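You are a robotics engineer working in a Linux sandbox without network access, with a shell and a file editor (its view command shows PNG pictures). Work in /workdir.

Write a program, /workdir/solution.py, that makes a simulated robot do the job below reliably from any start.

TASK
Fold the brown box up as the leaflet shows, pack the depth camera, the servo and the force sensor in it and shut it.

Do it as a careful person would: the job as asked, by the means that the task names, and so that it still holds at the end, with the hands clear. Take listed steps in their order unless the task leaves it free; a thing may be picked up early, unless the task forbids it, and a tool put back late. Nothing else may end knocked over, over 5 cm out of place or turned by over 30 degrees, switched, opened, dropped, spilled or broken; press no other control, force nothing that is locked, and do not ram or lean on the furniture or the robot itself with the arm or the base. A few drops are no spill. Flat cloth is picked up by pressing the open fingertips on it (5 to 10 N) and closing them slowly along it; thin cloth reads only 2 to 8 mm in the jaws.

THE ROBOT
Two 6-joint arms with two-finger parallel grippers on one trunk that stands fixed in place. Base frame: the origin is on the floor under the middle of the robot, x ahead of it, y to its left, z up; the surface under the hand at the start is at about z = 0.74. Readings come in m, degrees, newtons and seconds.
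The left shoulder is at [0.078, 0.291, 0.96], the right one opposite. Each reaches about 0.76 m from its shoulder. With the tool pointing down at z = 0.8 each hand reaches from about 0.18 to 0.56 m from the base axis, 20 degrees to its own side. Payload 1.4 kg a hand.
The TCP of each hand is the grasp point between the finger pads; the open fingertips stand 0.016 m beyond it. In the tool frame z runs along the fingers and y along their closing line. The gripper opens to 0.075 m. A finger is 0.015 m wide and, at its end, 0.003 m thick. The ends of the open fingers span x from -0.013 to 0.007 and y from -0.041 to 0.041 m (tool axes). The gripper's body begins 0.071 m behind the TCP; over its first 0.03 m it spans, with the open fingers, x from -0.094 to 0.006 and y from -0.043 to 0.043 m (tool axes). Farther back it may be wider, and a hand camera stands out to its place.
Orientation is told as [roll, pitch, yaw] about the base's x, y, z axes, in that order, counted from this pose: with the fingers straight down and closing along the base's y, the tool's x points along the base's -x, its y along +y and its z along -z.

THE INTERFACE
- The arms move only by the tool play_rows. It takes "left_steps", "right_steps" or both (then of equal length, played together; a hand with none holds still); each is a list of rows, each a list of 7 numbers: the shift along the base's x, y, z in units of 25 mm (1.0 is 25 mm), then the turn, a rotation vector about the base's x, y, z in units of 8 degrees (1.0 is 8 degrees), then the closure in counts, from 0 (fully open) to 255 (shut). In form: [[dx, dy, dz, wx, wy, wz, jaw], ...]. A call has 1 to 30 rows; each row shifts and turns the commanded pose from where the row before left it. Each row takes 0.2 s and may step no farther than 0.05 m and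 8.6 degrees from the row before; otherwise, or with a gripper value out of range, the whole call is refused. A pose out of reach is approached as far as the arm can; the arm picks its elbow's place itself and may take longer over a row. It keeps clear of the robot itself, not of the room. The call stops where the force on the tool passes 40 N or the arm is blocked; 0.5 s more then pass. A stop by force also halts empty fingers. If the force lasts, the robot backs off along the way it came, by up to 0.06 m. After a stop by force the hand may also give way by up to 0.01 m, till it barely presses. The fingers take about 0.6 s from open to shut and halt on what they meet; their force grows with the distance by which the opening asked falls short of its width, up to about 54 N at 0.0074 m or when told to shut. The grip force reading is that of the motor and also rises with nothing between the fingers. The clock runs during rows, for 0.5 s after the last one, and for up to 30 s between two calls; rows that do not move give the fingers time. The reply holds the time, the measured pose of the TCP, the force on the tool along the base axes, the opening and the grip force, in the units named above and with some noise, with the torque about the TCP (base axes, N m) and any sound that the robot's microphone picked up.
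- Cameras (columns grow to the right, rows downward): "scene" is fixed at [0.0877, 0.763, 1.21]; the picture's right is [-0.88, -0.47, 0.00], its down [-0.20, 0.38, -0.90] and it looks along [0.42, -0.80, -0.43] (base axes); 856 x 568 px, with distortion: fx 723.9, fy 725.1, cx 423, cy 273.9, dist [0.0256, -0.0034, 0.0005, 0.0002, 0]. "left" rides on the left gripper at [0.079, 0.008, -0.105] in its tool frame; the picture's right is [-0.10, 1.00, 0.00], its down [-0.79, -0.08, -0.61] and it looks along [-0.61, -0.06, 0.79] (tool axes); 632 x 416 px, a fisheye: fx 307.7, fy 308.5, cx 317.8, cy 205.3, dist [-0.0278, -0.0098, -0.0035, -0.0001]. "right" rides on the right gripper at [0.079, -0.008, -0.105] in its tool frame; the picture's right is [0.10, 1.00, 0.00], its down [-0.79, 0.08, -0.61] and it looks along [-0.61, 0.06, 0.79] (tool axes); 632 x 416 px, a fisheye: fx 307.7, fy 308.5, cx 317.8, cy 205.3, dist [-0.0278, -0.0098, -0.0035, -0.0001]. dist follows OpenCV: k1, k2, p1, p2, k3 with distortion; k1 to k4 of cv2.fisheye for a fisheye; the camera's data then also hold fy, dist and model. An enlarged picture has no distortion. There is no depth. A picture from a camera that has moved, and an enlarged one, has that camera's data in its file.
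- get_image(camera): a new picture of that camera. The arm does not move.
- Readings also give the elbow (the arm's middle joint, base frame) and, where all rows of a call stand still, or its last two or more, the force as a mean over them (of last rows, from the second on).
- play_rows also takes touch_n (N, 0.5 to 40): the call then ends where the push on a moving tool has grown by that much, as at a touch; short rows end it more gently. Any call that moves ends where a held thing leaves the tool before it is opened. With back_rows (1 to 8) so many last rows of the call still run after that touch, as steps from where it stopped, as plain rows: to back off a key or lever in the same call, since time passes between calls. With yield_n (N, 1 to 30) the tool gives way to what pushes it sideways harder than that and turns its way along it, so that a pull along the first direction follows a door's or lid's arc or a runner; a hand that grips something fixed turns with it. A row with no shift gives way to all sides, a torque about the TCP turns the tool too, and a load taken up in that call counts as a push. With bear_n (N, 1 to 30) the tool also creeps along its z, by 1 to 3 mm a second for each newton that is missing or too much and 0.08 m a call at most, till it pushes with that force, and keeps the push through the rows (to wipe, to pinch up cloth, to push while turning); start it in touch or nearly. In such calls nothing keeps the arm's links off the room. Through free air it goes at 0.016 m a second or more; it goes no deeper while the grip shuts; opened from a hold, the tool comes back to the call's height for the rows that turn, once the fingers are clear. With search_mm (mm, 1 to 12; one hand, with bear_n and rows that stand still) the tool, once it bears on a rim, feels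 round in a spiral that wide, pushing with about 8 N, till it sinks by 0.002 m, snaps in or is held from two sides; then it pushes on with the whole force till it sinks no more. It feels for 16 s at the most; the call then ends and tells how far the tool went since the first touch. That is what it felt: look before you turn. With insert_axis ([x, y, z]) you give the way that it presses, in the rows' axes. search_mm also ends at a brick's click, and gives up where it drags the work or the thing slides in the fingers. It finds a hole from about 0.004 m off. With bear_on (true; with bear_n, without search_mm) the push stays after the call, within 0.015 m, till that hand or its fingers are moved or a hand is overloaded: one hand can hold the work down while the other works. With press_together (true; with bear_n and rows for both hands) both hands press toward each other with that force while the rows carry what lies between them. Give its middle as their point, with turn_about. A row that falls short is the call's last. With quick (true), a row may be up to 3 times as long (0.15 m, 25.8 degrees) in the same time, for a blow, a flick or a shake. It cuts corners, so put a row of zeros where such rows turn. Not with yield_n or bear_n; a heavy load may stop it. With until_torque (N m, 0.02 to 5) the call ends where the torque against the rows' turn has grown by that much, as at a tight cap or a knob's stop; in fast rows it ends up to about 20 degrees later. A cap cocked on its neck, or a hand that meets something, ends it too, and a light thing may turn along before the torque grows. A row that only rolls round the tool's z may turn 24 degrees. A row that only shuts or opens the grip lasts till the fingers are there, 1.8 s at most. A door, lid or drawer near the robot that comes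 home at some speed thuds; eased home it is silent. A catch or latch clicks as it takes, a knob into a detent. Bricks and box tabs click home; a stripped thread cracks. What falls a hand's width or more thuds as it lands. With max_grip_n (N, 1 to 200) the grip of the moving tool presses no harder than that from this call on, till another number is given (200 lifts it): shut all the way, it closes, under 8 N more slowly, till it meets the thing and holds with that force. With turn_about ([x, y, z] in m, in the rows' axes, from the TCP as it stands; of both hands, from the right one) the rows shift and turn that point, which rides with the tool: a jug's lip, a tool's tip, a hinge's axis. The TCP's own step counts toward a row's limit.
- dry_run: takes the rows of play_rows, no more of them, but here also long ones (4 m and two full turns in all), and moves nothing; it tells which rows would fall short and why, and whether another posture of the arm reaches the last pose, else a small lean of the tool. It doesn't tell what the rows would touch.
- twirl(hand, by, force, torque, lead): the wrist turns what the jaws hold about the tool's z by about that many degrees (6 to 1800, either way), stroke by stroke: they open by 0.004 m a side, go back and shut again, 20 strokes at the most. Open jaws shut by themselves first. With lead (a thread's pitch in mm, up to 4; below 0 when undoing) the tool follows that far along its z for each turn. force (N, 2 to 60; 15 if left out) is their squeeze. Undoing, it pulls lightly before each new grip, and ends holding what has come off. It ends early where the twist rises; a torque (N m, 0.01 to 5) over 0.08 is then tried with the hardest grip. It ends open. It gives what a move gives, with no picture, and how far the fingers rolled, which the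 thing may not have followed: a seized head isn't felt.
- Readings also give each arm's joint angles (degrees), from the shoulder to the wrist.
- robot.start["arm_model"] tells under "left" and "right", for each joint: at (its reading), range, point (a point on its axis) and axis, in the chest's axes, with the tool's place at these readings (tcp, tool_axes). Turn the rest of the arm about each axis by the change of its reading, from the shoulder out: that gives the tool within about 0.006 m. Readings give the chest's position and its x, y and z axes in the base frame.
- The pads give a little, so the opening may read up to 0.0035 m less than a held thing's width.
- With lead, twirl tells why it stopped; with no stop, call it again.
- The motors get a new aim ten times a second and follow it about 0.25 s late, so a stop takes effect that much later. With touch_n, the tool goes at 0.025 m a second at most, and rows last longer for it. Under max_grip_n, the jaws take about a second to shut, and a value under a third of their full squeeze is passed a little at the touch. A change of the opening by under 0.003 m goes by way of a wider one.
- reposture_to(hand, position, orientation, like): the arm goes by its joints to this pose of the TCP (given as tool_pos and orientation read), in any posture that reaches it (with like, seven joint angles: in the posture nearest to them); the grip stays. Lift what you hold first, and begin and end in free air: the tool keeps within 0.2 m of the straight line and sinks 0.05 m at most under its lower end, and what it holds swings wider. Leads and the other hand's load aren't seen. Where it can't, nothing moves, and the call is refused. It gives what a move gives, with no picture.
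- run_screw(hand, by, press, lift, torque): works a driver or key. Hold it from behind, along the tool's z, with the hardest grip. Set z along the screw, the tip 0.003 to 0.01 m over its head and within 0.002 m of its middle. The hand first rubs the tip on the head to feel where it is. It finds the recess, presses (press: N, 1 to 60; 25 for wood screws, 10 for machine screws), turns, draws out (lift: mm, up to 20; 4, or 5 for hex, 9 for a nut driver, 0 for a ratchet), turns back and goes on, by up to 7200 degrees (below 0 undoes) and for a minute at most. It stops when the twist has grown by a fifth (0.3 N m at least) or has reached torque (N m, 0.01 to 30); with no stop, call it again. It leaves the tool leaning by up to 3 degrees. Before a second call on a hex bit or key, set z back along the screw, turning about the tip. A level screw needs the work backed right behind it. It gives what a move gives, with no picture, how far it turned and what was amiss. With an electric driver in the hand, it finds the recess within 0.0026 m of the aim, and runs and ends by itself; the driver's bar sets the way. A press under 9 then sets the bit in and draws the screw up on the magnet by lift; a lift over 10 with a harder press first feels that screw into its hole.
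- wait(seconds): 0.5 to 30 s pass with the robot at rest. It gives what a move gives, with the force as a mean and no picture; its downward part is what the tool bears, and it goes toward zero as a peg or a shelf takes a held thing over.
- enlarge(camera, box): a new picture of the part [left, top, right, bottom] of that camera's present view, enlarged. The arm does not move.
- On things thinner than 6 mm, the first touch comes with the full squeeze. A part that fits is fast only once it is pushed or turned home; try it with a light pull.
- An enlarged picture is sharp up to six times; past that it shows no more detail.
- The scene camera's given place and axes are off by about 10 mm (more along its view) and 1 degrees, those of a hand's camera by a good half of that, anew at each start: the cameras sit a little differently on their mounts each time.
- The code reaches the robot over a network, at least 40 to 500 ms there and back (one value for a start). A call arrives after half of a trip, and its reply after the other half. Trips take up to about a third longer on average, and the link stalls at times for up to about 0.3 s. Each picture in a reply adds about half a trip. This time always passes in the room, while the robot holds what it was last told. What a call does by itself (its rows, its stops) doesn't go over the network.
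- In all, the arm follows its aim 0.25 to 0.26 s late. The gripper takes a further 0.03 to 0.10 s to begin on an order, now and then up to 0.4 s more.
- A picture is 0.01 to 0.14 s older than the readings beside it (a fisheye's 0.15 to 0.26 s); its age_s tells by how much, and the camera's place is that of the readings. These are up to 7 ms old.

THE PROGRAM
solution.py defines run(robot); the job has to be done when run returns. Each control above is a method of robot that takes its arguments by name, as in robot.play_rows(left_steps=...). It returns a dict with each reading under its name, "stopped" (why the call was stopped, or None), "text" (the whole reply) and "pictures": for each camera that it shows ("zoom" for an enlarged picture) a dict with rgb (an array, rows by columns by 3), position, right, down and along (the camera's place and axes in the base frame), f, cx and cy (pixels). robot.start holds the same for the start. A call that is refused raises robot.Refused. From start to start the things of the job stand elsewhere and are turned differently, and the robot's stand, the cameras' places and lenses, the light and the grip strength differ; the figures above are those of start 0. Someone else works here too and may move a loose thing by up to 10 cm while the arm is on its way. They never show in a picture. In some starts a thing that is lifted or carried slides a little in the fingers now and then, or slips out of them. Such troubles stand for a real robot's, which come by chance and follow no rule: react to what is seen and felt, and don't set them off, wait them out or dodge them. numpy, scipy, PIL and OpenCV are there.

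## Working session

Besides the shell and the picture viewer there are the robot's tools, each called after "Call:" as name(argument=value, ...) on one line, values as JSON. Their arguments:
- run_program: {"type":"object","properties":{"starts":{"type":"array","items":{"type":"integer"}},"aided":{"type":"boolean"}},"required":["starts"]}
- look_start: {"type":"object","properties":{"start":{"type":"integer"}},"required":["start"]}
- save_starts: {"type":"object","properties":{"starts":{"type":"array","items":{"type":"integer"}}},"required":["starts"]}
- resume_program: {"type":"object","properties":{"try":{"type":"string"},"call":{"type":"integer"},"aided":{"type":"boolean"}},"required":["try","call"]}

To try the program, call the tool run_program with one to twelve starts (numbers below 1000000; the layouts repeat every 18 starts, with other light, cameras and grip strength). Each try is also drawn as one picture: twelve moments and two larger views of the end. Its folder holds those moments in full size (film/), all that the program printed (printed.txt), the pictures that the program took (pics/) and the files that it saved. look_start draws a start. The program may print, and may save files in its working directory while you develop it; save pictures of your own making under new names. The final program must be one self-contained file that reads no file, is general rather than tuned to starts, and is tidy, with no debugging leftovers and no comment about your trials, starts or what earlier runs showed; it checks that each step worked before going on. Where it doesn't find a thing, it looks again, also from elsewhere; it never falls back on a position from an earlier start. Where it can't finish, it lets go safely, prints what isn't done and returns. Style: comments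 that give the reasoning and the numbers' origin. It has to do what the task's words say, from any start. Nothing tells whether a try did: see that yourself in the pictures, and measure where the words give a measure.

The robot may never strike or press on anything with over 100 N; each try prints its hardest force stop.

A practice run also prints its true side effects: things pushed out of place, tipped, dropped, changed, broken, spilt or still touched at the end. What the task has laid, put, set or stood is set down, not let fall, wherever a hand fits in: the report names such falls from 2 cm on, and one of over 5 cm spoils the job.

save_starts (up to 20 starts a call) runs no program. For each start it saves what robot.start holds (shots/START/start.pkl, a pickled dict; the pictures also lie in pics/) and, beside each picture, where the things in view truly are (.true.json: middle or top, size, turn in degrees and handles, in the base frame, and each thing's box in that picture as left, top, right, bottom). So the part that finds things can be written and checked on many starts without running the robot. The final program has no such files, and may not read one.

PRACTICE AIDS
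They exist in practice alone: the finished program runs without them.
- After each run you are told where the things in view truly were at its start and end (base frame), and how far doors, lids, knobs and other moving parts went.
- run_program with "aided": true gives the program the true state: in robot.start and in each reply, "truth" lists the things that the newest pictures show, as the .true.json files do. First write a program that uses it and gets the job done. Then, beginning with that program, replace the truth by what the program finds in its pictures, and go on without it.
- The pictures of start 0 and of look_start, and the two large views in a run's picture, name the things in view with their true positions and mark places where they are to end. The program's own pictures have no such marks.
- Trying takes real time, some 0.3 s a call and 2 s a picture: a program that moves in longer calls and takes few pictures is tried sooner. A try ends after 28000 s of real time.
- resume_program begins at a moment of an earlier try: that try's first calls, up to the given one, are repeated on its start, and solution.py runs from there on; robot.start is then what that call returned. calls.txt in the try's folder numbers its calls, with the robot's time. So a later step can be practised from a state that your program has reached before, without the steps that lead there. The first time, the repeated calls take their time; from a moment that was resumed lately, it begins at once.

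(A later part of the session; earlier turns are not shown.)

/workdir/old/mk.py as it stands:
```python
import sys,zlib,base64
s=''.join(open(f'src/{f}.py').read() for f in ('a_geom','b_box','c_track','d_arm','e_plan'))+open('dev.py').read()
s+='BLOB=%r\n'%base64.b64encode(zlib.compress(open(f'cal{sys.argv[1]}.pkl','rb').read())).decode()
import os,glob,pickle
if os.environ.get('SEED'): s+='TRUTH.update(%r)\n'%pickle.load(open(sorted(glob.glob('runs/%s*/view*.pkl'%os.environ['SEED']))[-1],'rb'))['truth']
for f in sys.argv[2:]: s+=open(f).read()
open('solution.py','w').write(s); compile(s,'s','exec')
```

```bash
                cost += 0.02 + lift + 0.3 * (self.on_table(np.array([x, y])) < 15)
            if cost < best[0]:
                best = cost, [aim.moved(Z * max(lifts[max(0, k - 1):k + 2])) for k, aim in enumerate(aims)]
        way = [(first + arm.lead, 0)]
        for aim in best[1]:
            way.append((loose_joints(arm, aim, way[-1][0]), 0))
        return way
E
cat > src/i_job.py <<'E'


# ---------------------------------------------------------------- folding
# A crease that is held bent for some seconds keeps about 0.68 of what it was bent beyond
# 15 degrees. So a panel that is to stay square must be folded to about 150.
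def rest_after(bent):
    return 0.68 * (bent - 15)


def ray(degrees):
    return np.array([cosd(degrees), sind(degrees)])


def on_inner(front, rolled, along, off):
    """(out, up) from the front crease: a point off the inner wall's outer face, when that has
    rolled by so many degrees from the front wall's plane."""
    return 45 * ray(front) + 6.7 * ray(front + 0.65 * rolled) + along * ray(front + rolled) + off * ray(front + rolled - 90)


def on_lid(back, lid, along, off):
    """(out, up) from the back crease: a point off the lid's outer face."""
    return 45 * ray(back) + along * ray(back + lid) + off * ray(back + lid - 90)


def on_flap(back, lid, flap, along, off):
    return on_lid(back, lid, 128, 0) + along * ray(back + lid + flap) + off * ray(back + lid + flap - 90)


def stances(arms, pitches=(0, 10, 20, 30, -10, -20)):
    """Options for a hand that works across a crease: its camera to either side, and its lean along the crease."""
    return [(0.25 * abs(pitch) + 3 * (arm.pose()[0][2] > 0.9), arm, (camera, pitch))
            for arm in arms for camera in (1, -1) for pitch in pitches]


class Folder(Packer):
    def bite(self, name, to):
        """Bends a panel up from the table within one hand: one fingertip pins its parent, the
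        other pad catches its edge, and the jaws close while the hand rolls inward. The opening
        limits how far in the fingertip can stand, so it takes two or three bites to reach to."""
        press, edge = 24, 'inner' if name == 'top' else name
        length = PANELS[name].length + (PANELS['inner'].length if name == 'top' else 0)
        flat = self.bent(edge) < 12
        start, roll = -2.3 * flat, 29        # at first the outer tip is the card's thickness lower

        def inside_by():
            return min(71 - length * cosd(self.bent(edge)), length + 2)

        def plan(box, camera, pitch):
            crease, low = Crease(box, name), 1.5 + 6 * sind(abs(pitch))
            return [tip_aim(crease.point(-inside_by(), up), facing(crease.out, camera, -by, pitch), gap, -crease.out, -force * Z)
                    for up, by, gap, force in ((max(30, 14 + length * sind(self.bent(edge))), start, OPEN, 0),
                                               (low, start, OPEN, press), (low, roll, 60, press))]

        moving = [other for other, panel in PANELS.items() if PANELS[name].index in panel.line]
        action, (_, down, _) = self.alone(plan, stances(self.arms), moving)
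        arm, (camera, pitch), crease = action.arm, action.settings, Crease(self.box, name)
        before, reach = self.bent(edge), inside_by()

        def span(by):
            """The opening at which the outer pad lies on the panel, folded as far as goes with this roll."""
            fold = 80 + (to - 80) * by / roll
            return (CARD / 2 * (1 + cosd(fold)) + reach * sind(fold)) / sind(fold - by)

        def pinning(by, gap, force, torque=0.0):
            return tip_aim(arm.tip(-crease.out), facing(crease.out, camera, -by, pitch), gap, -crease.out,
                           -force * Z - 1.5 * crease.out * (force > 10), crease.axis * torque)

        self.move(arm, down.slack().moved(-Z * 2 * MM), step=15)
        down.torque = -0.15 * flat * crease.axis
        self.bear(arm, down.pushing(down.force - 1.5 * crease.out))
        # The squeeze stays well under the press, or the inner fingertip would slide.
        self.jaws(arm, span(roll / 3), max_grip_n=14 if flat else 8)
        for part, squeeze in ((1 / 3, 14), (2 / 3, 12), (1, 11)):
            aim = pinning(roll * part, arm.gap, press + arm.boost, 0.1)
            aim.gap = span(roll * part) if before > 25 else arm.told_gap
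            self.move(arm, aim, swing=4 if before > 25 else 1.3, max_grip_n=squeeze if flat else 8)
            arm.boost += np.clip(0.6 * (press - arm.force[2]), -4, 4)
        folded = arm.gap < reach * cosd(roll) + length / 2
        if folded:
            self.move(arm, pinning(roll, span(roll), press + arm.boost, -0.1), step=3, max_grip_n=18)
        self.wait(5.5 if folded else 3.5)
        back = [pinning(roll, max(arm.gap + 4, 55), 15 + arm.boost), pinning(roll / 2, OPEN, 8), pinning(0, OPEN, 0)]
        self.move(arm, *back, back[-1].moved(Z * 0.06), step=12)
        guesses = [(edge, min(before + 35, rest_after(to)) if name != 'top' else 8, 16)]
        if name == 'top':
            guesses.append(('top', 9, 3))
        elif name[0] == 'side':
            guesses += [((ear, name[1]), -8 * (before > 50), 6) for ear in ('front ear', 'back ear')]
        self.look(arm, guesses)

    def bent(self, name):
        """A panel's angle; the inner wall's is counted from the front wall, over the narrow top."""
        return self.angle(name) + (self.angle('top') if name == 'inner' else 0)

    def holding_spots(self, name):
        """Where the other hand can pin the blank while one works at the front or at the back."""
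        if name == 'front':
            return [('back', 0, 92), ('lid', 0, 140), ('lid', 0, 180), ('lid', 0, 220)]
        return [('top', u, -116) for u in (0, 70, -70)] + [('inner', u, -150) for u in (70, -70)]

    def push_ear(self, name, to):
        """Sweeps an ear in with a pad. It pushes low, where the side wall doesn't give way."""
        end = name[0].split()[0]
        arm = self.roles()[end == 'back']

        def plan(box, ahead, lean):
            crease = Crease(box, name)
            up, inward = crease.axis * np.sign(crease.axis[2]), unit(crease.up * [1, 1, 0])
            tilt = turn(unit(cross(Z, arm.chain.point[0] - crease.at)), lean)

            def at(angle, clear=0, force=0.0):
                along, push = ray(angle) @ [crease.out, crease.up], ray(angle + 90) @ [crease.out, crease.up]
                R = (tilt @ turn(cross(Z, inward), np.interp(angle, [60, 120], [0, 8]))
                     @ turn(cross(crease.out, inward), ahead) @ facing(cross(-crease.out, Z)))
                clear += CARD / 2 + 4 * max(0, sind(angle - 90 - ahead)) + 13 * max(0, sind(ahead - angle))
                point = crease.at + (along * (crease.length - 13) - up * 12 - push * clear - 6 * R[:, 0]) * MM
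                return tip_aim(point, R, 36, -inward, push * force)

            return [at(crease.angle, 10).moved(Z * 0.05), at(crease.angle, 10),
                    *[at(angle, 0, 0.8) for angle in np.linspace(crease.angle, to, 10)[1:]],
                    at(to - 30), at(to - 55, 3), at(to - 55, 3).moved(Z * 0.05)]

        action = self.choose(plan, [(0.3 * abs(lean) + 0.05 * abs(ahead - 10), arm, (ahead, lean))
                                    for ahead in range(-40, 41, 10) for lean in (0, 6, 12, 20, 28, -6)], list(PANELS))
        self.hold_down(action, self.holding_spots(end), 22)
        aims = self.begin(action)
        self.move(arm, aims[1], step=15)
        self.settle(arm, aims[1], 2)
        self.move(arm, *aims[2:-3], step=8)
        self.wait(5)
        self.move(arm, *aims[-3:], step=15)
        self.look(arm, [(name, 80, 20), (('side', name[1]), self.angle(('side', name[1])), 4)])

    def square_side(self, name):
        """A side that gave way under its ears is pushed a little past upright with a pad."""
        arm = self.roles()[0]

        def plan(box, camera, pitch):
            crease = Crease(box, name)
            along = -35 * np.sign(crease.axis @ box.R[0][:, 1])
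            return [tip_aim(crease.point(out, up, along), facing(crease.out, camera, 0, pitch), 50, crease.out)
                    for out, up in ((28, 62), (28, 30), (-2, 30), (20, 32), (20, 65))]

        action = self.choose(plan, stances([arm]), list(PANELS))
        self.hold_down(action, self.holding_spots('front'), 22)
        aims = self.begin(action)
        self.move(arm, *aims[1:3], step=10)
        self.move(arm, *aims[3:], step=12)
        self.look(arm, [(name, 85, 6)])

    def pin_base(self, action):
        self.hold_down(action, [('base', u, v) for u in (0, 40, -40) for v in (32, 20)], 25)

    def raise_front(self):
        """A leaning finger slides under the inner wall, whose creases were bitten, and lifts both walls."""
        arm = self.roles()[0]

        def plan(box, camera, pitch):
            crease, low = Crease(box, 'front'), 3.5 + 6 * sind(abs(pitch))
            stops = [((115, 35), 0), ((108, low), 0), ((85, low), 0)] + [
                (on_inner(front, rolled, 30, off), force) for front, rolled, off, force in (
                    (8, 22, 6, 1), (18, 26, 3, 1), (32, 32, 1.5, 1), (48, 37, 1.5, 1.3), (64, 41, 1.5, 1.6),
                    (80, 44, 1.5, 2), (60, 30, 1.5, 0), (40, 20, 3, 0))] + [((85, 75), 0), ((75, 115), 0)]
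            return [tip_aim(crease.point(*at), facing(crease.out, camera, 35, pitch), OPEN, crease.out, -crease.out * force)
                    for at, force in stops]

        action = self.choose(plan, stances([arm]), list(PANELS))
        self.pin_base(action)
        aims = self.begin(action)
        self.move(arm, aims[1], step=12)
        self.settle(arm, aims[1])
        self.move(arm, *aims[2:-4], step=6)
        self.wait(4)
        self.move(arm, *aims[-4:], step=12)
        self.look(arm, [('front', 42, 15), ('top', 11, 3), ('inner', 8, 6)])

    def roll_over(self):
        """The back of the leading finger pushes the inner wall over the ears and down. Pushed
        from straight above, the narrow top's first crease bends most, as it must for the top
        to clear the ears. A hard pinch just over the base then draws the tabs into their slots."""
        arm = self.roles()[0]

        def plan(box, camera, pitch):
            crease, low = Crease(box, 'front'), 7 + 6 * sind(abs(pitch))

            def pad(finger, at, lean, gap, out=0, down=0):
                return tip_aim(crease.point(*at), facing(crease.out, camera, lean, pitch), gap, finger * crease.out,
                               out * crease.out - down * Z)

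            behind = on_inner(crease.angle, self.bent('inner'), 30, 14)
            stops = ((65, 25, 22, 45, -1, 0), (88, 30, 15, 45, -2, 1), (91, 45, 8, 45, -3, 3), (91, 62, 5, 45, -2, 4),
                     (86, 75, 0, 45, 0, 5), (85, 90, 0, 45, 0, 5), (85, 105, 0, 45, 0.5, 5), (86, 122, 0, 42, 1, 4),
                     (88, 145, 0, 34, 2, 3))
            return [pad(-1, (behind[0], max(105, behind[1] + 15)), 27, 45), pad(-1, behind, 27, 45),
                    *[pad(-1, on_inner(front, rolled, 33, 3), *rest) for front, rolled, *rest in stops],
                    pad(1, (2.5, low), 0, 27, 0, 2), pad(1, (1.5, low), 7, 0), pad(1, (1.5, low), 0, 0)]

        action = self.choose(plan, stances([arm]), list(PANELS))
        self.pin_base(action)
        aims = self.begin(action)
        self.move(arm, aims[1], step=10, max_grip_n=200)
        self.move(arm, *aims[2:6], step=3, swing=3)
        for aim in aims[6:-2]:
            # The robot may take the wall that slips past its fingers for a lost load, and stop.
            if not self.move(arm, aim, step=1.5):
                self.move(arm, aim, step=2)
        self.clicks = 0
        self.move(arm, aims[-2], swing=1.5)
        self.move(arm, aims[-1], swing=2)
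        self.wait(2)
        self.jaws(arm, arm.gap + 0.5)
        self.wait(1)
        self.jaws(arm, 0)
        # Two walls and the ear between them are under 10 mm thick.
        tight = arm.gap < 11
        here = Aim(*arm.pose(), 35)
        self.move(arm, here)
        self.move(arm, here.moved(Z * 0.09), step=15)
        try:
            self.look(arm, [('front', 89, 1.5), ('top', 82, 2), ('inner', 97, 2 if tight else 10),
                            *[(('side', s), 88, 3) for s in (1, -1)], *[(('front ear', s), 90, 1) for s in (1, -1)]])
        except Trouble:
            self.look(arm, [('front', 65, 10), ('top', 50, 4), ('inner', 55, 20)])

    def latch(self):
        """A press on the rolled wall's ridge clicks its tabs home."""
        def plan(box, camera, pitch):
            crease = Crease(box, 'front')
            aim = tip_aim(self.ridge(box), facing(crease.out, camera, 0, pitch), 0)
            return [aim.moved(Z * 0.03), aim.pushing(-28 * Z)]

        action, (hover, press) = self.alone(plan, stances(self.roles()[:1]), list(PANELS))
        self.move(action.arm, press.slack().moved(-Z * MM), step=10)
        action.arm.pressing = True
        for force in (14, 22, 28):
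            self.bear(action.arm, press.pushing(-force * Z))
            if self.clicks:
                break
        self.ease_off(action.arm)
        self.look(action.arm)

    @staticmethod
    def ridge(box):
        return box.point('top', [0, -118, 0])

    def raise_back(self):
        """One hand tips the tray up by its front wall, so that the other can get under the lid.
        That one then stays there while the tray is set down again, and pushes the back wall upright."""
        front, back = self.roles()

        def pushing(box, camera, pitch):
            crease = Crease(box, 'back')

            def at(tilt, wall, lid):
                return on_lid(tilt + wall, lid, 60, 5) + 140 * (ray(tilt) - ray(0))

            # Pushed near its crease, the lid stays almost straight, so its wings pass the back ears.
            stops = [((235, 50), 60, 0), ((170, 38), 60, 0), ((80, 38), 60, 0), (at(25, 12, 15), 60, 0)]
            stops += [(at(tilt, wall, 13), lean, 3 * ray(tilt + wall + 105)) for tilt, wall, lean in (
                (17, 27, 56), (8, 44, 51), (0, 62, 45), (0, 78, 38), (0, 90, 32))]
            stops += [(at(0, 70, 10), 35, 0), (on_lid(40, 5, 60, 12), 50, 0), (on_lid(35, 5, 150, 25), 55, 0)]
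            return [tip_aim(crease.point(*point), facing(crease.out, camera, lean, pitch), 0, None,
                            force * np.ones(2) @ [crease.out, Z]) for point, lean, force in stops]

        def tipping(box, camera, pitch):
            crease = Crease(box, 'front')
            grip = tip_aim(self.ridge(box) - Z * 13.5 * MM, facing(crease.out, camera, 0, pitch), 30)
            tipped = [Aim(crease.at + turn(crease.axis, -tilt) @ (grip.p - crease.at), turn(crease.axis, -tilt) @ grip.R, 0,
                          -force * Z, torque=crease.axis * torque) for tilt, force, torque in (
                (0, 4, 0), (12, 4, 0), (25, 4, 0), (17, 8, 0.4), (8, 8, 0.4), (0, 8, 0.4))]
            return [grip.moved(Z * 0.04), grip, *tipped]

        self.park(back)
        tip = self.begin(self.choose(tipping, stances([front]), list(PANELS)))
        push = self.choose(pushing, stances([back]), list(PANELS)).aims(self.box)
        self.move(front, tip[1], step=12)
        self.jaws(front, 0, max_grip_n=35)
        if not 5 < front.gap < 13:
            raise Trouble('the front wall is not between the fingers')
        self.travel(back, push[0])
        self.settle(back, push[0], 2)
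        self.move(front, *tip[2:5], swing=4)
        self.move(back, *push[1:4], step=10)
        for held, pushed in zip(tip[5:], push[4:]):
            self.play({front: self.way(front, [held]), back: self.way(back, [pushed])}, step=6, swing=3)
        self.move(back, *push[7:9], step=6)
        self.wait(4)
        self.move(back, *push[9:], step=10)
        here = Aim(*front.pose(), 25)
        self.move(front, here)
        self.move(front, here.moved(Z * 0.07), step=15)
        self.look(front, [('back', 45, 15), ('lid', 5, 4)])

    def shut(self):
        """One hand holds the tray by its ridge while the other folds the lid over, its lower finger
        behind the back wall. Then the first pushes the flap in behind the front wall. The flap
        was creased short of square, so it springs against that wall and keeps the lid shut."""
        front, back = self.roles()

        def lid_pad(box, camera, pitch, point, lean, gap, force=(0, 0)):
            crease = Crease(box, 'back')
            return tip_aim(crease.point(*point), facing(crease.out, camera, lean, pitch), gap, -crease.out,
                           np.array(force) @ [crease.out, Z])

        def flap_tip(box, camera, pitch, point, lean=25, force=(0, 0), gap=0):
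            crease = Crease(box, 'back')
            return tip_aim(crease.point(*point), facing(-crease.out, camera, lean, pitch), gap, None,
                           np.array(force) @ [crease.out, Z])

        def folding(box, *stance):
            wall, lid = self.angle('back'), self.angle('lid')
            lean = max(40, 100 - wall - lid)
            stops = [(on_lid(wall, lid, 150, 30), lean, 0), (on_lid(wall, lid, 60, 14), lean, 0),
                     (on_lid(66, 8, 60, 5), 42, 0, (-2, 1)), (on_lid(78, 10, 60, 5), 38, 0, (-2.5, 0)),
                     (on_lid(90, 12, 60, 5), 32, 0, (-3, -1))]
            stops += [(on_lid(90, lid, 60, off), lean, 71, (out, -3.5)) for lid, off, lean, out in (
                (24, 4, 28, -2), (35, 3, 28, -1.7), (45, 2.5, 28, -1.5), (58, 1.5, 30, -1.3), (69, 1.5, 35, -1))]
            return [lid_pad(box, *stance, *stop) for stop in stops]

        def tucking(box, *stance):
            out = (self.ridge(box) - Crease(box, 'back').at) @ Crease(box, 'back').out / MM
            return [flap_tip(box, *stance, (out, 75), 35), flap_tip(box, *stance, (out, 46), 35, (0, -12)),
                    flap_tip(box, *stance, (out - 1, 50), 35), flap_tip(box, *stance, (-178, 72))]

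        fold = self.choose(folding, stances([back]), list(PANELS))
        tuck = self.choose(tucking, stances([front]), list(PANELS), fold.balls())
        self.park(back)
        hold = self.begin(tuck)
        self.move(front, hold[1].slack().moved(-Z * MM), step=10)
        self.bear(front, hold[1])
        front.pressing = True
        box, aims = self.box, fold.aims(self.box)
        self.travel(back, aims[0])
        self.settle(back, aims[0], 1.5)
        self.move(back, aims[1], step=15, max_grip_n=200)
        self.move(back, *aims[2:-1], step=4)
        self.tracker.guess('back', 90, 2)
        self.tracker.guess('lid', 70, 10)
        # The wings must have gone in by now, or the fingertip would have been held back.
        if (back.tip(-Crease(box, 'back').out) - aims[-2].at)[2] > 10 * MM:
            self.move(back, *[aim.slack() for aim in aims[-3::-1]], step=8)
            self.look(front, [('back', 55, 10), ('lid', 20, 12)])
            raise Trouble('the wings did not go in')
        front.pressing = False
        self.move(front, *hold[2:], step=12)
        self.move(back, aims[-1], step=4)
        self.look(front)
        seen = self.box
        wall, lid, flap = self.angle('back'), self.angle('lid'), self.angle('flap')

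        def both(lower, flap, off, push, step=4):
            ahead = flap_tip(seen, *tuck.settings, on_flap(wall, lid + min(lower, 7), flap, 25, off), force=(push, 0))
            behind = lid_pad(box, *fold.settings, on_lid(90, 69 + lower, 60, 1.5), 35, 71, (-1 - 0.7 * push, push / 3 - 4))
            self.play({front: self.way(front, [ahead]), back: self.way(back, [behind])}, step=step)

        both(0, flap, 12, 0, step=10)
        for angle, push in ((flap + 5, 2), (84, 5), (95, 6.5)):
            both(0, angle, 5, push)
        both(78 - lid, 92, 5, 6)
        both(82 - lid, 92, 22, 0, step=8)
        both(86 - lid, 70, 28, 0, step=8)
        self.wait(3)
        self.press_lid(front, seen, tuck.settings)
        off = lid_pad(box, *fold.settings, on_lid(90, 86, 62, 3), 32, OPEN)
        self.move(back, off, off.moved(0.05 * (Z + Crease(box, 'back').out)), step=8)
        self.ease_off(front)
        self.move(front, Aim(*front.pose(), OPEN).moved(Z * 0.05))
        self.look(front, [('back', 88, 2), ('lid', 88, 8), ('flap', 87, 2)])

    def press_lid(self, arm, box, stance):
        """With one fingertip on the lid and the other on the ridge, the lid goes down just flush."""
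        crease = Crease(box, 'front')
        aim = tip_aim(self.ridge(box), facing(crease.out, stance[0], 0, stance[1]), 14, crease.out).moved(-crease.out * 2 * MM)
        self.move(arm, aim.moved(Z * 0.025), step=12)
        self.move(arm, aim.moved(-Z * MM), step=5)
        self.bear(arm, aim.pushing(-14 * Z))
        arm.pressing = True
        self.wait(4)


# ---------------------------------------------------------------- the job
class Job(Folder):
    def step(self, what, done, act, tries=3):
        """Repeats act, which is told how often it was tried before, till done() holds."""
        self.undone = what
        for tried in range(tries):
            if done():
                return
            try:
                act(tried)
            except (Trouble, self.robot.Refused) as trouble:
                print(f'{what}: {trouble}; looking again')
                self.recover()
        if not done():
            raise Trouble('it did not work')

    def let_go(self):
        for arm in self.arms:
            if arm.grip > 3 and arm.gap > 2:
                self.play({arm: [(arm.q, min(OPEN, arm.gap + 15))]})
            arm.pressing = arm.pose()[0][2] < 0.85
            self.ease_off(arm)

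    def recover(self):
        self.let_go()
        if self.edge is not None:
            self.look_round()
            if self.off_place() > 45 and self.angle('back') < 8 and self.folding:
                self.drag()

    def lay_out(self):
        self.folding = False
        self.step('find the blank', lambda: self.edge is not None, lambda _: self.survey())
        self.place = self.work_place()
        for name in THINGS:
            self.step(f'find the {name}', lambda: name in self.things, lambda _: self.look_round(), 2)
        for name in THINGS:
            self.step(f'set the {name} aside', lambda: name not in self.things or not self.in_the_way(name, self.things[name]),
                      lambda _: self.set_aside(name), 5)
        self.step('lay the blank straight', lambda: self.off_place() < 20, lambda _: self.drag(), 5)
        self.folding = True

    def sides(self):
        for s in (1, -1):
            self.step('fold a side up', lambda: self.angle(('side', s)) > 82,
                      lambda tried: self.bite(('side', s), 156 + 4 * (self.angle(('side', s)) > 76)), 8)

    def ears(self):
        for name in [(ear, s) for ear in ('back ear', 'front ear') for s in (1, -1)]:
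            # An ear short of square overhangs its wall's crease, and that wall then jams on it.
            self.step('fold an ear in', lambda: self.angle(name) > 84.5, lambda tried: self.push_ear(name, 153 + 3 * tried), 4)
        for name in (('side', 1), ('side', -1)):
            self.step('square a side', lambda: self.angle(name) > 79, lambda _: self.square_side(name))

    def front_wall(self):
        self.step('crease the inner wall', lambda: self.bent('inner') > 12.5, lambda _: self.bite('top', 100), 5)
        self.step('raise the front wall', lambda: self.angle('front') > 30, lambda _: self.raise_front())

    def inner_wall(self):
        self.step('roll the inner wall over', lambda: self.bent('inner') > 168 and self.angle('front') > 82,
                  lambda _: self.roll_over())
        self.step('click the tabs home', lambda: self.clicks > 0, lambda _: self.latch())

    def wings(self):
        for s in (1, -1):
            self.step('fold a wing in', lambda: self.angle(('wing', s)) > 86,
                      lambda _: self.bite(('wing', s), 161 + 3 * (self.angle(('wing', s)) > 78)), 6)
        self.step('fold the flap in', lambda: self.angle('flap') > 48, lambda _: self.bite('flap', 110), 5)

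    def back_wall(self):
        self.step('raise the back wall', lambda: self.angle('back') > 35, lambda _: self.raise_back())

    def contents(self):
        for name in list(THINGS)[::-1]:
            self.step(f'pack the {name}', lambda: self.packed(name),
                      lambda _: self.pack(name) if name in self.things else self.look_round(), 7)

    def lid(self):
        self.step('shut the lid', lambda: self.angle('back') + self.angle('lid') > 174, lambda _: self.shut())


def run(robot):
    job = Job(robot, robot.start)
    try:
        for stage in (job.lay_out, job.sides, job.ears, job.front_wall, job.inner_wall, job.wings, job.back_wall,
                      job.contents, job.lid):
            stage()
        print('The box is folded, packed and shut.')
    except (Trouble, robot.Refused) as trouble:
        print(f'Not done: {job.undone} ({trouble}), nor what comes after that.')
    job.let_go()
    job.park(*job.arms)
E
python3 - <<'E'
s=open('src/e_arm.py').read()
s=s.replace('''class Aim:''','''class OutOfReach(Trouble):
    """No posture fits a plan."""


class Aim:''',1)
s=s.replace('''        q = arm.joints(aim)
        for _ in range(3):
            self.wait()
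            if norm(arm.pose()[0] - aim.p) < within * MM:
                break
            self.play({arm: [(arm.told_q + np.clip(q - arm.q, -0.05, 0.05), aim.gap)]})
''','''        q = loose_joints(arm, aim, arm.q)
        for _ in range(3):
            self.rest()
            if norm(arm.pose()[0] - aim.p) < within * MM:
                break
            self.play({arm: [(q + np.clip(arm.told_q - arm.q, -0.05, 0.05), aim.gap)]})
''').replace("within=0.7","within=1.2")
s=s.replace('''    def wait(self, seconds=0.5):
        self.take(self.robot.wait(seconds=seconds))
''','''    def wait(self, seconds):
        self.take(self.robot.wait(seconds=seconds))
        self.still = True

    def rest(self):
        """The arm creeps on for a second after its last row, and a picture is 0.2 s old."""
        if not self.still:
            self.wait(0.5)
''').replace("self.robot, self.clicks = robot, 0","self.robot, self.clicks, self.still = robot, 0, True").replace("        count = max(map(len, rows.values()))\n","        count, self.still = max(map(len, rows.values())), False\n")
open('src/e_arm.py','w').write(s)
s=open('src/g_work.py').read()
s=s.replace("        self.wait()                    # the arm creeps on a little, and a picture is 0.2 s old\n","        self.rest()\n")
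open('src/g_work.py','w').write(s)
E
cat > dev.py <<'E'

# ======== development helpers (not part of the final program)
import pickle,zlib,base64,sys,time,traceback
LOG=open('log.txt','w'); TRUTH={}; DEV=dict(clock=0,n=0,job=None)
NAMES={'front wall':'front','wall top':'top','inner wall':'inner','back wall':'back','lid':'lid','lid flap':'flap'}
for _s,_n in ((1,'right'),(-1,'left')):
    for _a,_b in (('side','side'),('front ear','front ear'),('back ear','back ear'),('lid wing','wing')): NAMES[_n+' '+_a]=(_b,_s)
def _r(x):
    if isinstance(x,(float,np.floating)): return '%g'%round(float(x),1)
    if isinstance(x,(tuple,list,np.ndarray)): return '['+' '.join(_r(y) for y in x)+']'
    return getattr(x,'name',None) or ('f' if callable(x) else str(x))
def log(*a): print('%4d'%DEV['clock'],*[_r(x) for x in a],file=LOG,flush=True)
def tag(n): return n[:2] if isinstance(n,str) else ''.join(w[0] for w in n[0].split())+'+-'[n[1]<0]
def wrap(cls,name):
    def deco(f):
        old=getattr(cls,name); setattr(cls,name,lambda self,*a,**k:f(old,self,*a,**k))
    return deco
def true_angles(): return ' '.join('%s=%.0f'%(tag(n),TRUTH[k]['now']) for k,n in NAMES.items() if k in TRUTH and abs(TRUTH[k]['now']-TRUTH[k].get('was',0))>1.5)
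@wrap(Rig,'take')
def _(old,self,reply):
    for t in TRUTH.values(): t['old']=1; t['was']=t.get('now')
    for t in reply.get('truth',[]):
        k=t['name'].replace('brown box ',''); TRUTH[k]=dict(t,old=0,was=TRUTH.get(k,{}).get('now',0))
    if 'clock' not in reply: return reply
    DEV['clock']=reply['clock']
    extra=[l[:200] for l in reply.get('text','').split('\n') if l and not l.startswith(('left_','right_','clock','chest','stops so far','stopped in','left joints allow','right joints allow','picture'))]
    if reply.get('stopped') or (extra and not reply.get('pictures')): log('TEXT',reply.get('stopped'),extra)
    return old(self,reply)
@wrap(Rig,'play')
def _(old,self,ways,*a,**k):
    r=old(self,ways,*a,**k); f=sys._getframe(2)
    while f.f_code.co_name in('move','jaws','<lambda>','_'): f=f.f_back
    log('   .',f.f_code.co_name,*[x for m in ways for x in (m.name[0],self.box.local(m.tip()).round(),m.force.round(),'g',m.gap,round(m.grip))],true_angles()); return r
@wrap(Rig,'picture')
def _(old,self,arm):
    reply=self.take(self.robot.get_image(camera=arm.name)); P=reply['pictures'][arm.name]; DEV['n']+=1; P['n']=DEV['n']; return P
@wrap(View,'__init__')
def _(old,self,*a): old(self,*a); self.args=a
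@wrap(Tracker,'follow')
def _(old,self,view):
    x,cov=self.x.copy(),self.cov.copy(); ok=old(self,view); y,keep,found,outer=self.last; n=view.args[1]['n']; S=Shape(y[self.BOX])
    pickle.dump(dict(args=view.args,x=x,cov=cov,truth=TRUTH),open('view%03d.pkl'%n,'wb')); s=''
    for k,nm in NAMES.items():
        a=S.angle[PANELS[nm].index]; t=TRUTH.get(k); c=self.crease(nm); off=t and not t['old'] and abs(t['now']-a)>3
        if off or np.sqrt(cov[c,c])>.06 or abs(y[c]-x[c])>.04: s+=' %s=%.0f'%(tag(nm),a)+('/%.0f%s'%(t['now'],'?'*t['old']+'!'*bool(off)) if t else '')
    b=TRUTH.get('brown box'); e=np.r_[(y[self.PLACE][:2]-b['centre'][:2])*1e3,(np.degrees(y[self.PLACE][2])-b['yaw']+180)%360-180].round() if b else ''
    log('  look',n,'LR'[view.eye],'%d/%d%s'%(found[outer].sum(),outer.sum(),'' if ok else ' FAIL'),(y[self.PLACE]*[1e3,1e3,57.3]).round(),e,s); return ok
@wrap(Map,'find_thing')
def _(old,self,name):
    p=old(self,name); t=TRUTH.get(name)
    if len(self.views)==1: pickle.dump(dict(args=self.views[0].args,x=DEV['job'].tracker.x,cov=DEV['job'].tracker.cov,truth=TRUTH),open('view%03d.pkl'%self.views[0].args[1]['n'],'wb'))
    log('  thing',DEV['n'],name,'%.2f'%self.score,None if p is None else (p*[1e3,1e3,57.3]).round(),'' if p is None or not t else np.r_[(p[:2]-t['centre'][:2])*1e3,(np.degrees(p[2])-t['yaw']+90)%180-90].round()); return p
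@wrap(Worker,'choose')
def _(old,self,plan,*a,**k):
    t=time.process_time(); r=old(self,plan,*a,**k); log('  use',plan.__qualname__.split('.')[1],r.arm,r.settings,self.rated,'%.0fs'%(time.process_time()-t)); return r
for _n in 'survey drag set_aside pack bite push_ear square_side raise_front roll_over latch raise_back shut recover'.split():
    @wrap(Job,_n)
    def _(old,self,*a,**k):
        log(old.__name__.upper(),*a)
        try: return old(self,*a,**k)
        except Exception as e: log('TROUBLE',old.__name__,repr(e),[f.name for f in traceback.extract_tb(e.__traceback__) if f.name not in('_','<lambda>')][1:]); raise
KEEP='casts leaflet edge things place folding clicks'.split()
def run(robot):
    if STATE:
        D=pickle.loads(zlib.decompress(base64.b64decode(STATE))); job=Job(robot,D['start']); T=job.tracker
        T.x,T.cov,T.unhidden=D['x'],D['cov'],{e:np.float32(m) for e,m in D['unhidden'].items()}; job.__dict__.update(D['job']); TRUTH.update(D['truth'])
        job.wait(.5)
        for a,d in zip(job.arms,D['arms']): a.told_gap,a.pressing=d; a.resync()
        start=D['start']
    else:
        job=Job(robot,robot.start); start=dict(robot.start,pictures={k:{a:b for a,b in P.items() if a!='rgb'} for k,P in robot.start['pictures'].items()})
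    DEV['job']=job; names='lay_out sides ears front_wall inner_wall wings back_wall contents lid end'.split()
    try:
        for n in names[names.index(FIRST):]:
            T=job.tracker; log('STAGE',n,float(DEV['clock']))
            pickle.dump(dict(start=start,x=T.x,cov=T.cov,unhidden={e:np.uint8(m) for e,m in T.unhidden.items()},job={k:getattr(job,k) for k in KEEP if hasattr(job,k)},truth=TRUTH,arms=[(a.told_gap,a.pressing) for a in job.arms],clock=DEV['clock']),open(f'state_{n}.pkl','wb'))
            if n==LAST: break
            getattr(job,n)()
            if n=='lay_out': log('PLACE',job.place*[1e3,1e3,57.3],'edge',job.edge[0]*100,job.edge[1]*1e3)
        if LAST=='end': job.let_go(); job.park(*job.arms); log('DONE')
    except Exception as e: log('EXC',getattr(job,'undone',''),repr(e),['%s:%d'%(f.name,f.lineno) for f in traceback.extract_tb(e.__traceback__) if f.name not in('_','<lambda>')][-4:])
E
cat > mk.py <<'E'
# mk.py final | mk.py [LAST] | mk.py LAST RUN_startN FIRST   (dev build; stops before stage LAST; resumes from saved state)
import sys,zlib,base64,glob,pickle,os
s=''.join(open(f).read() for f in sorted(glob.glob('src/*.py'))); a=sys.argv[1:]
if a[:1]!=['final']:
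    st=None
    if len(a)>1:
        raw=open(f'runs/{a[1]}/state_{a[2]}.pkl','rb').read(); st=base64.b64encode(zlib.compress(raw)).decode(); c=pickle.loads(raw)['clock']
        print('resume call',[l.split()[0] for l in open(f'runs/{a[1]}/calls.txt') if l[0].isdigit() and float(l.split()[1])<=c+.12][-1])
    s+=open('dev.py').read()+'STATE,FIRST,LAST=%r,%r,%r\n'%(st,a[2] if st else 'lay_out',a[0] if a else 'end')
    if os.environ.get('X'): s+=open(os.environ['X']).read()
open('solution.py','w').write(s); compile(s,'s','exec')
E
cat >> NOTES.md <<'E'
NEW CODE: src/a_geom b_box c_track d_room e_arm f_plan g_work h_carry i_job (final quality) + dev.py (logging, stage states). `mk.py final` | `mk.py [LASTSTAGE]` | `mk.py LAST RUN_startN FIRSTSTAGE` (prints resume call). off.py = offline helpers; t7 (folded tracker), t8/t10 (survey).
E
```

```text
(no output)
```

```bash
cd /workdir && ls && wc -l src/*.py dev.py mk.py
```

```text
cal11.pkl
cal2.pkl
cal6.pkl
cam.py
dev.py
fake.py
flatfit.py
kin.py
lay.py
lg
log.txt
mk.py
mont.py
off.py
old
pics
prim.py
prim2.py
runs
s1.py
shots
solution.py
src
start0
t10.py
t2.py
t4.py
t7.py
t8.py
t9.py
v
   162 src/a_geom.py
   145 src/b_box.py
   269 src/c_track.py
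   125 src/d_room.py
   177 src/e_arm.py
   134 src/f_plan.py
   223 src/g_work.py
   210 src/h_carry.py
   472 src/i_job.py
    81 dev.py
    11 mk.py
  2009 total
```

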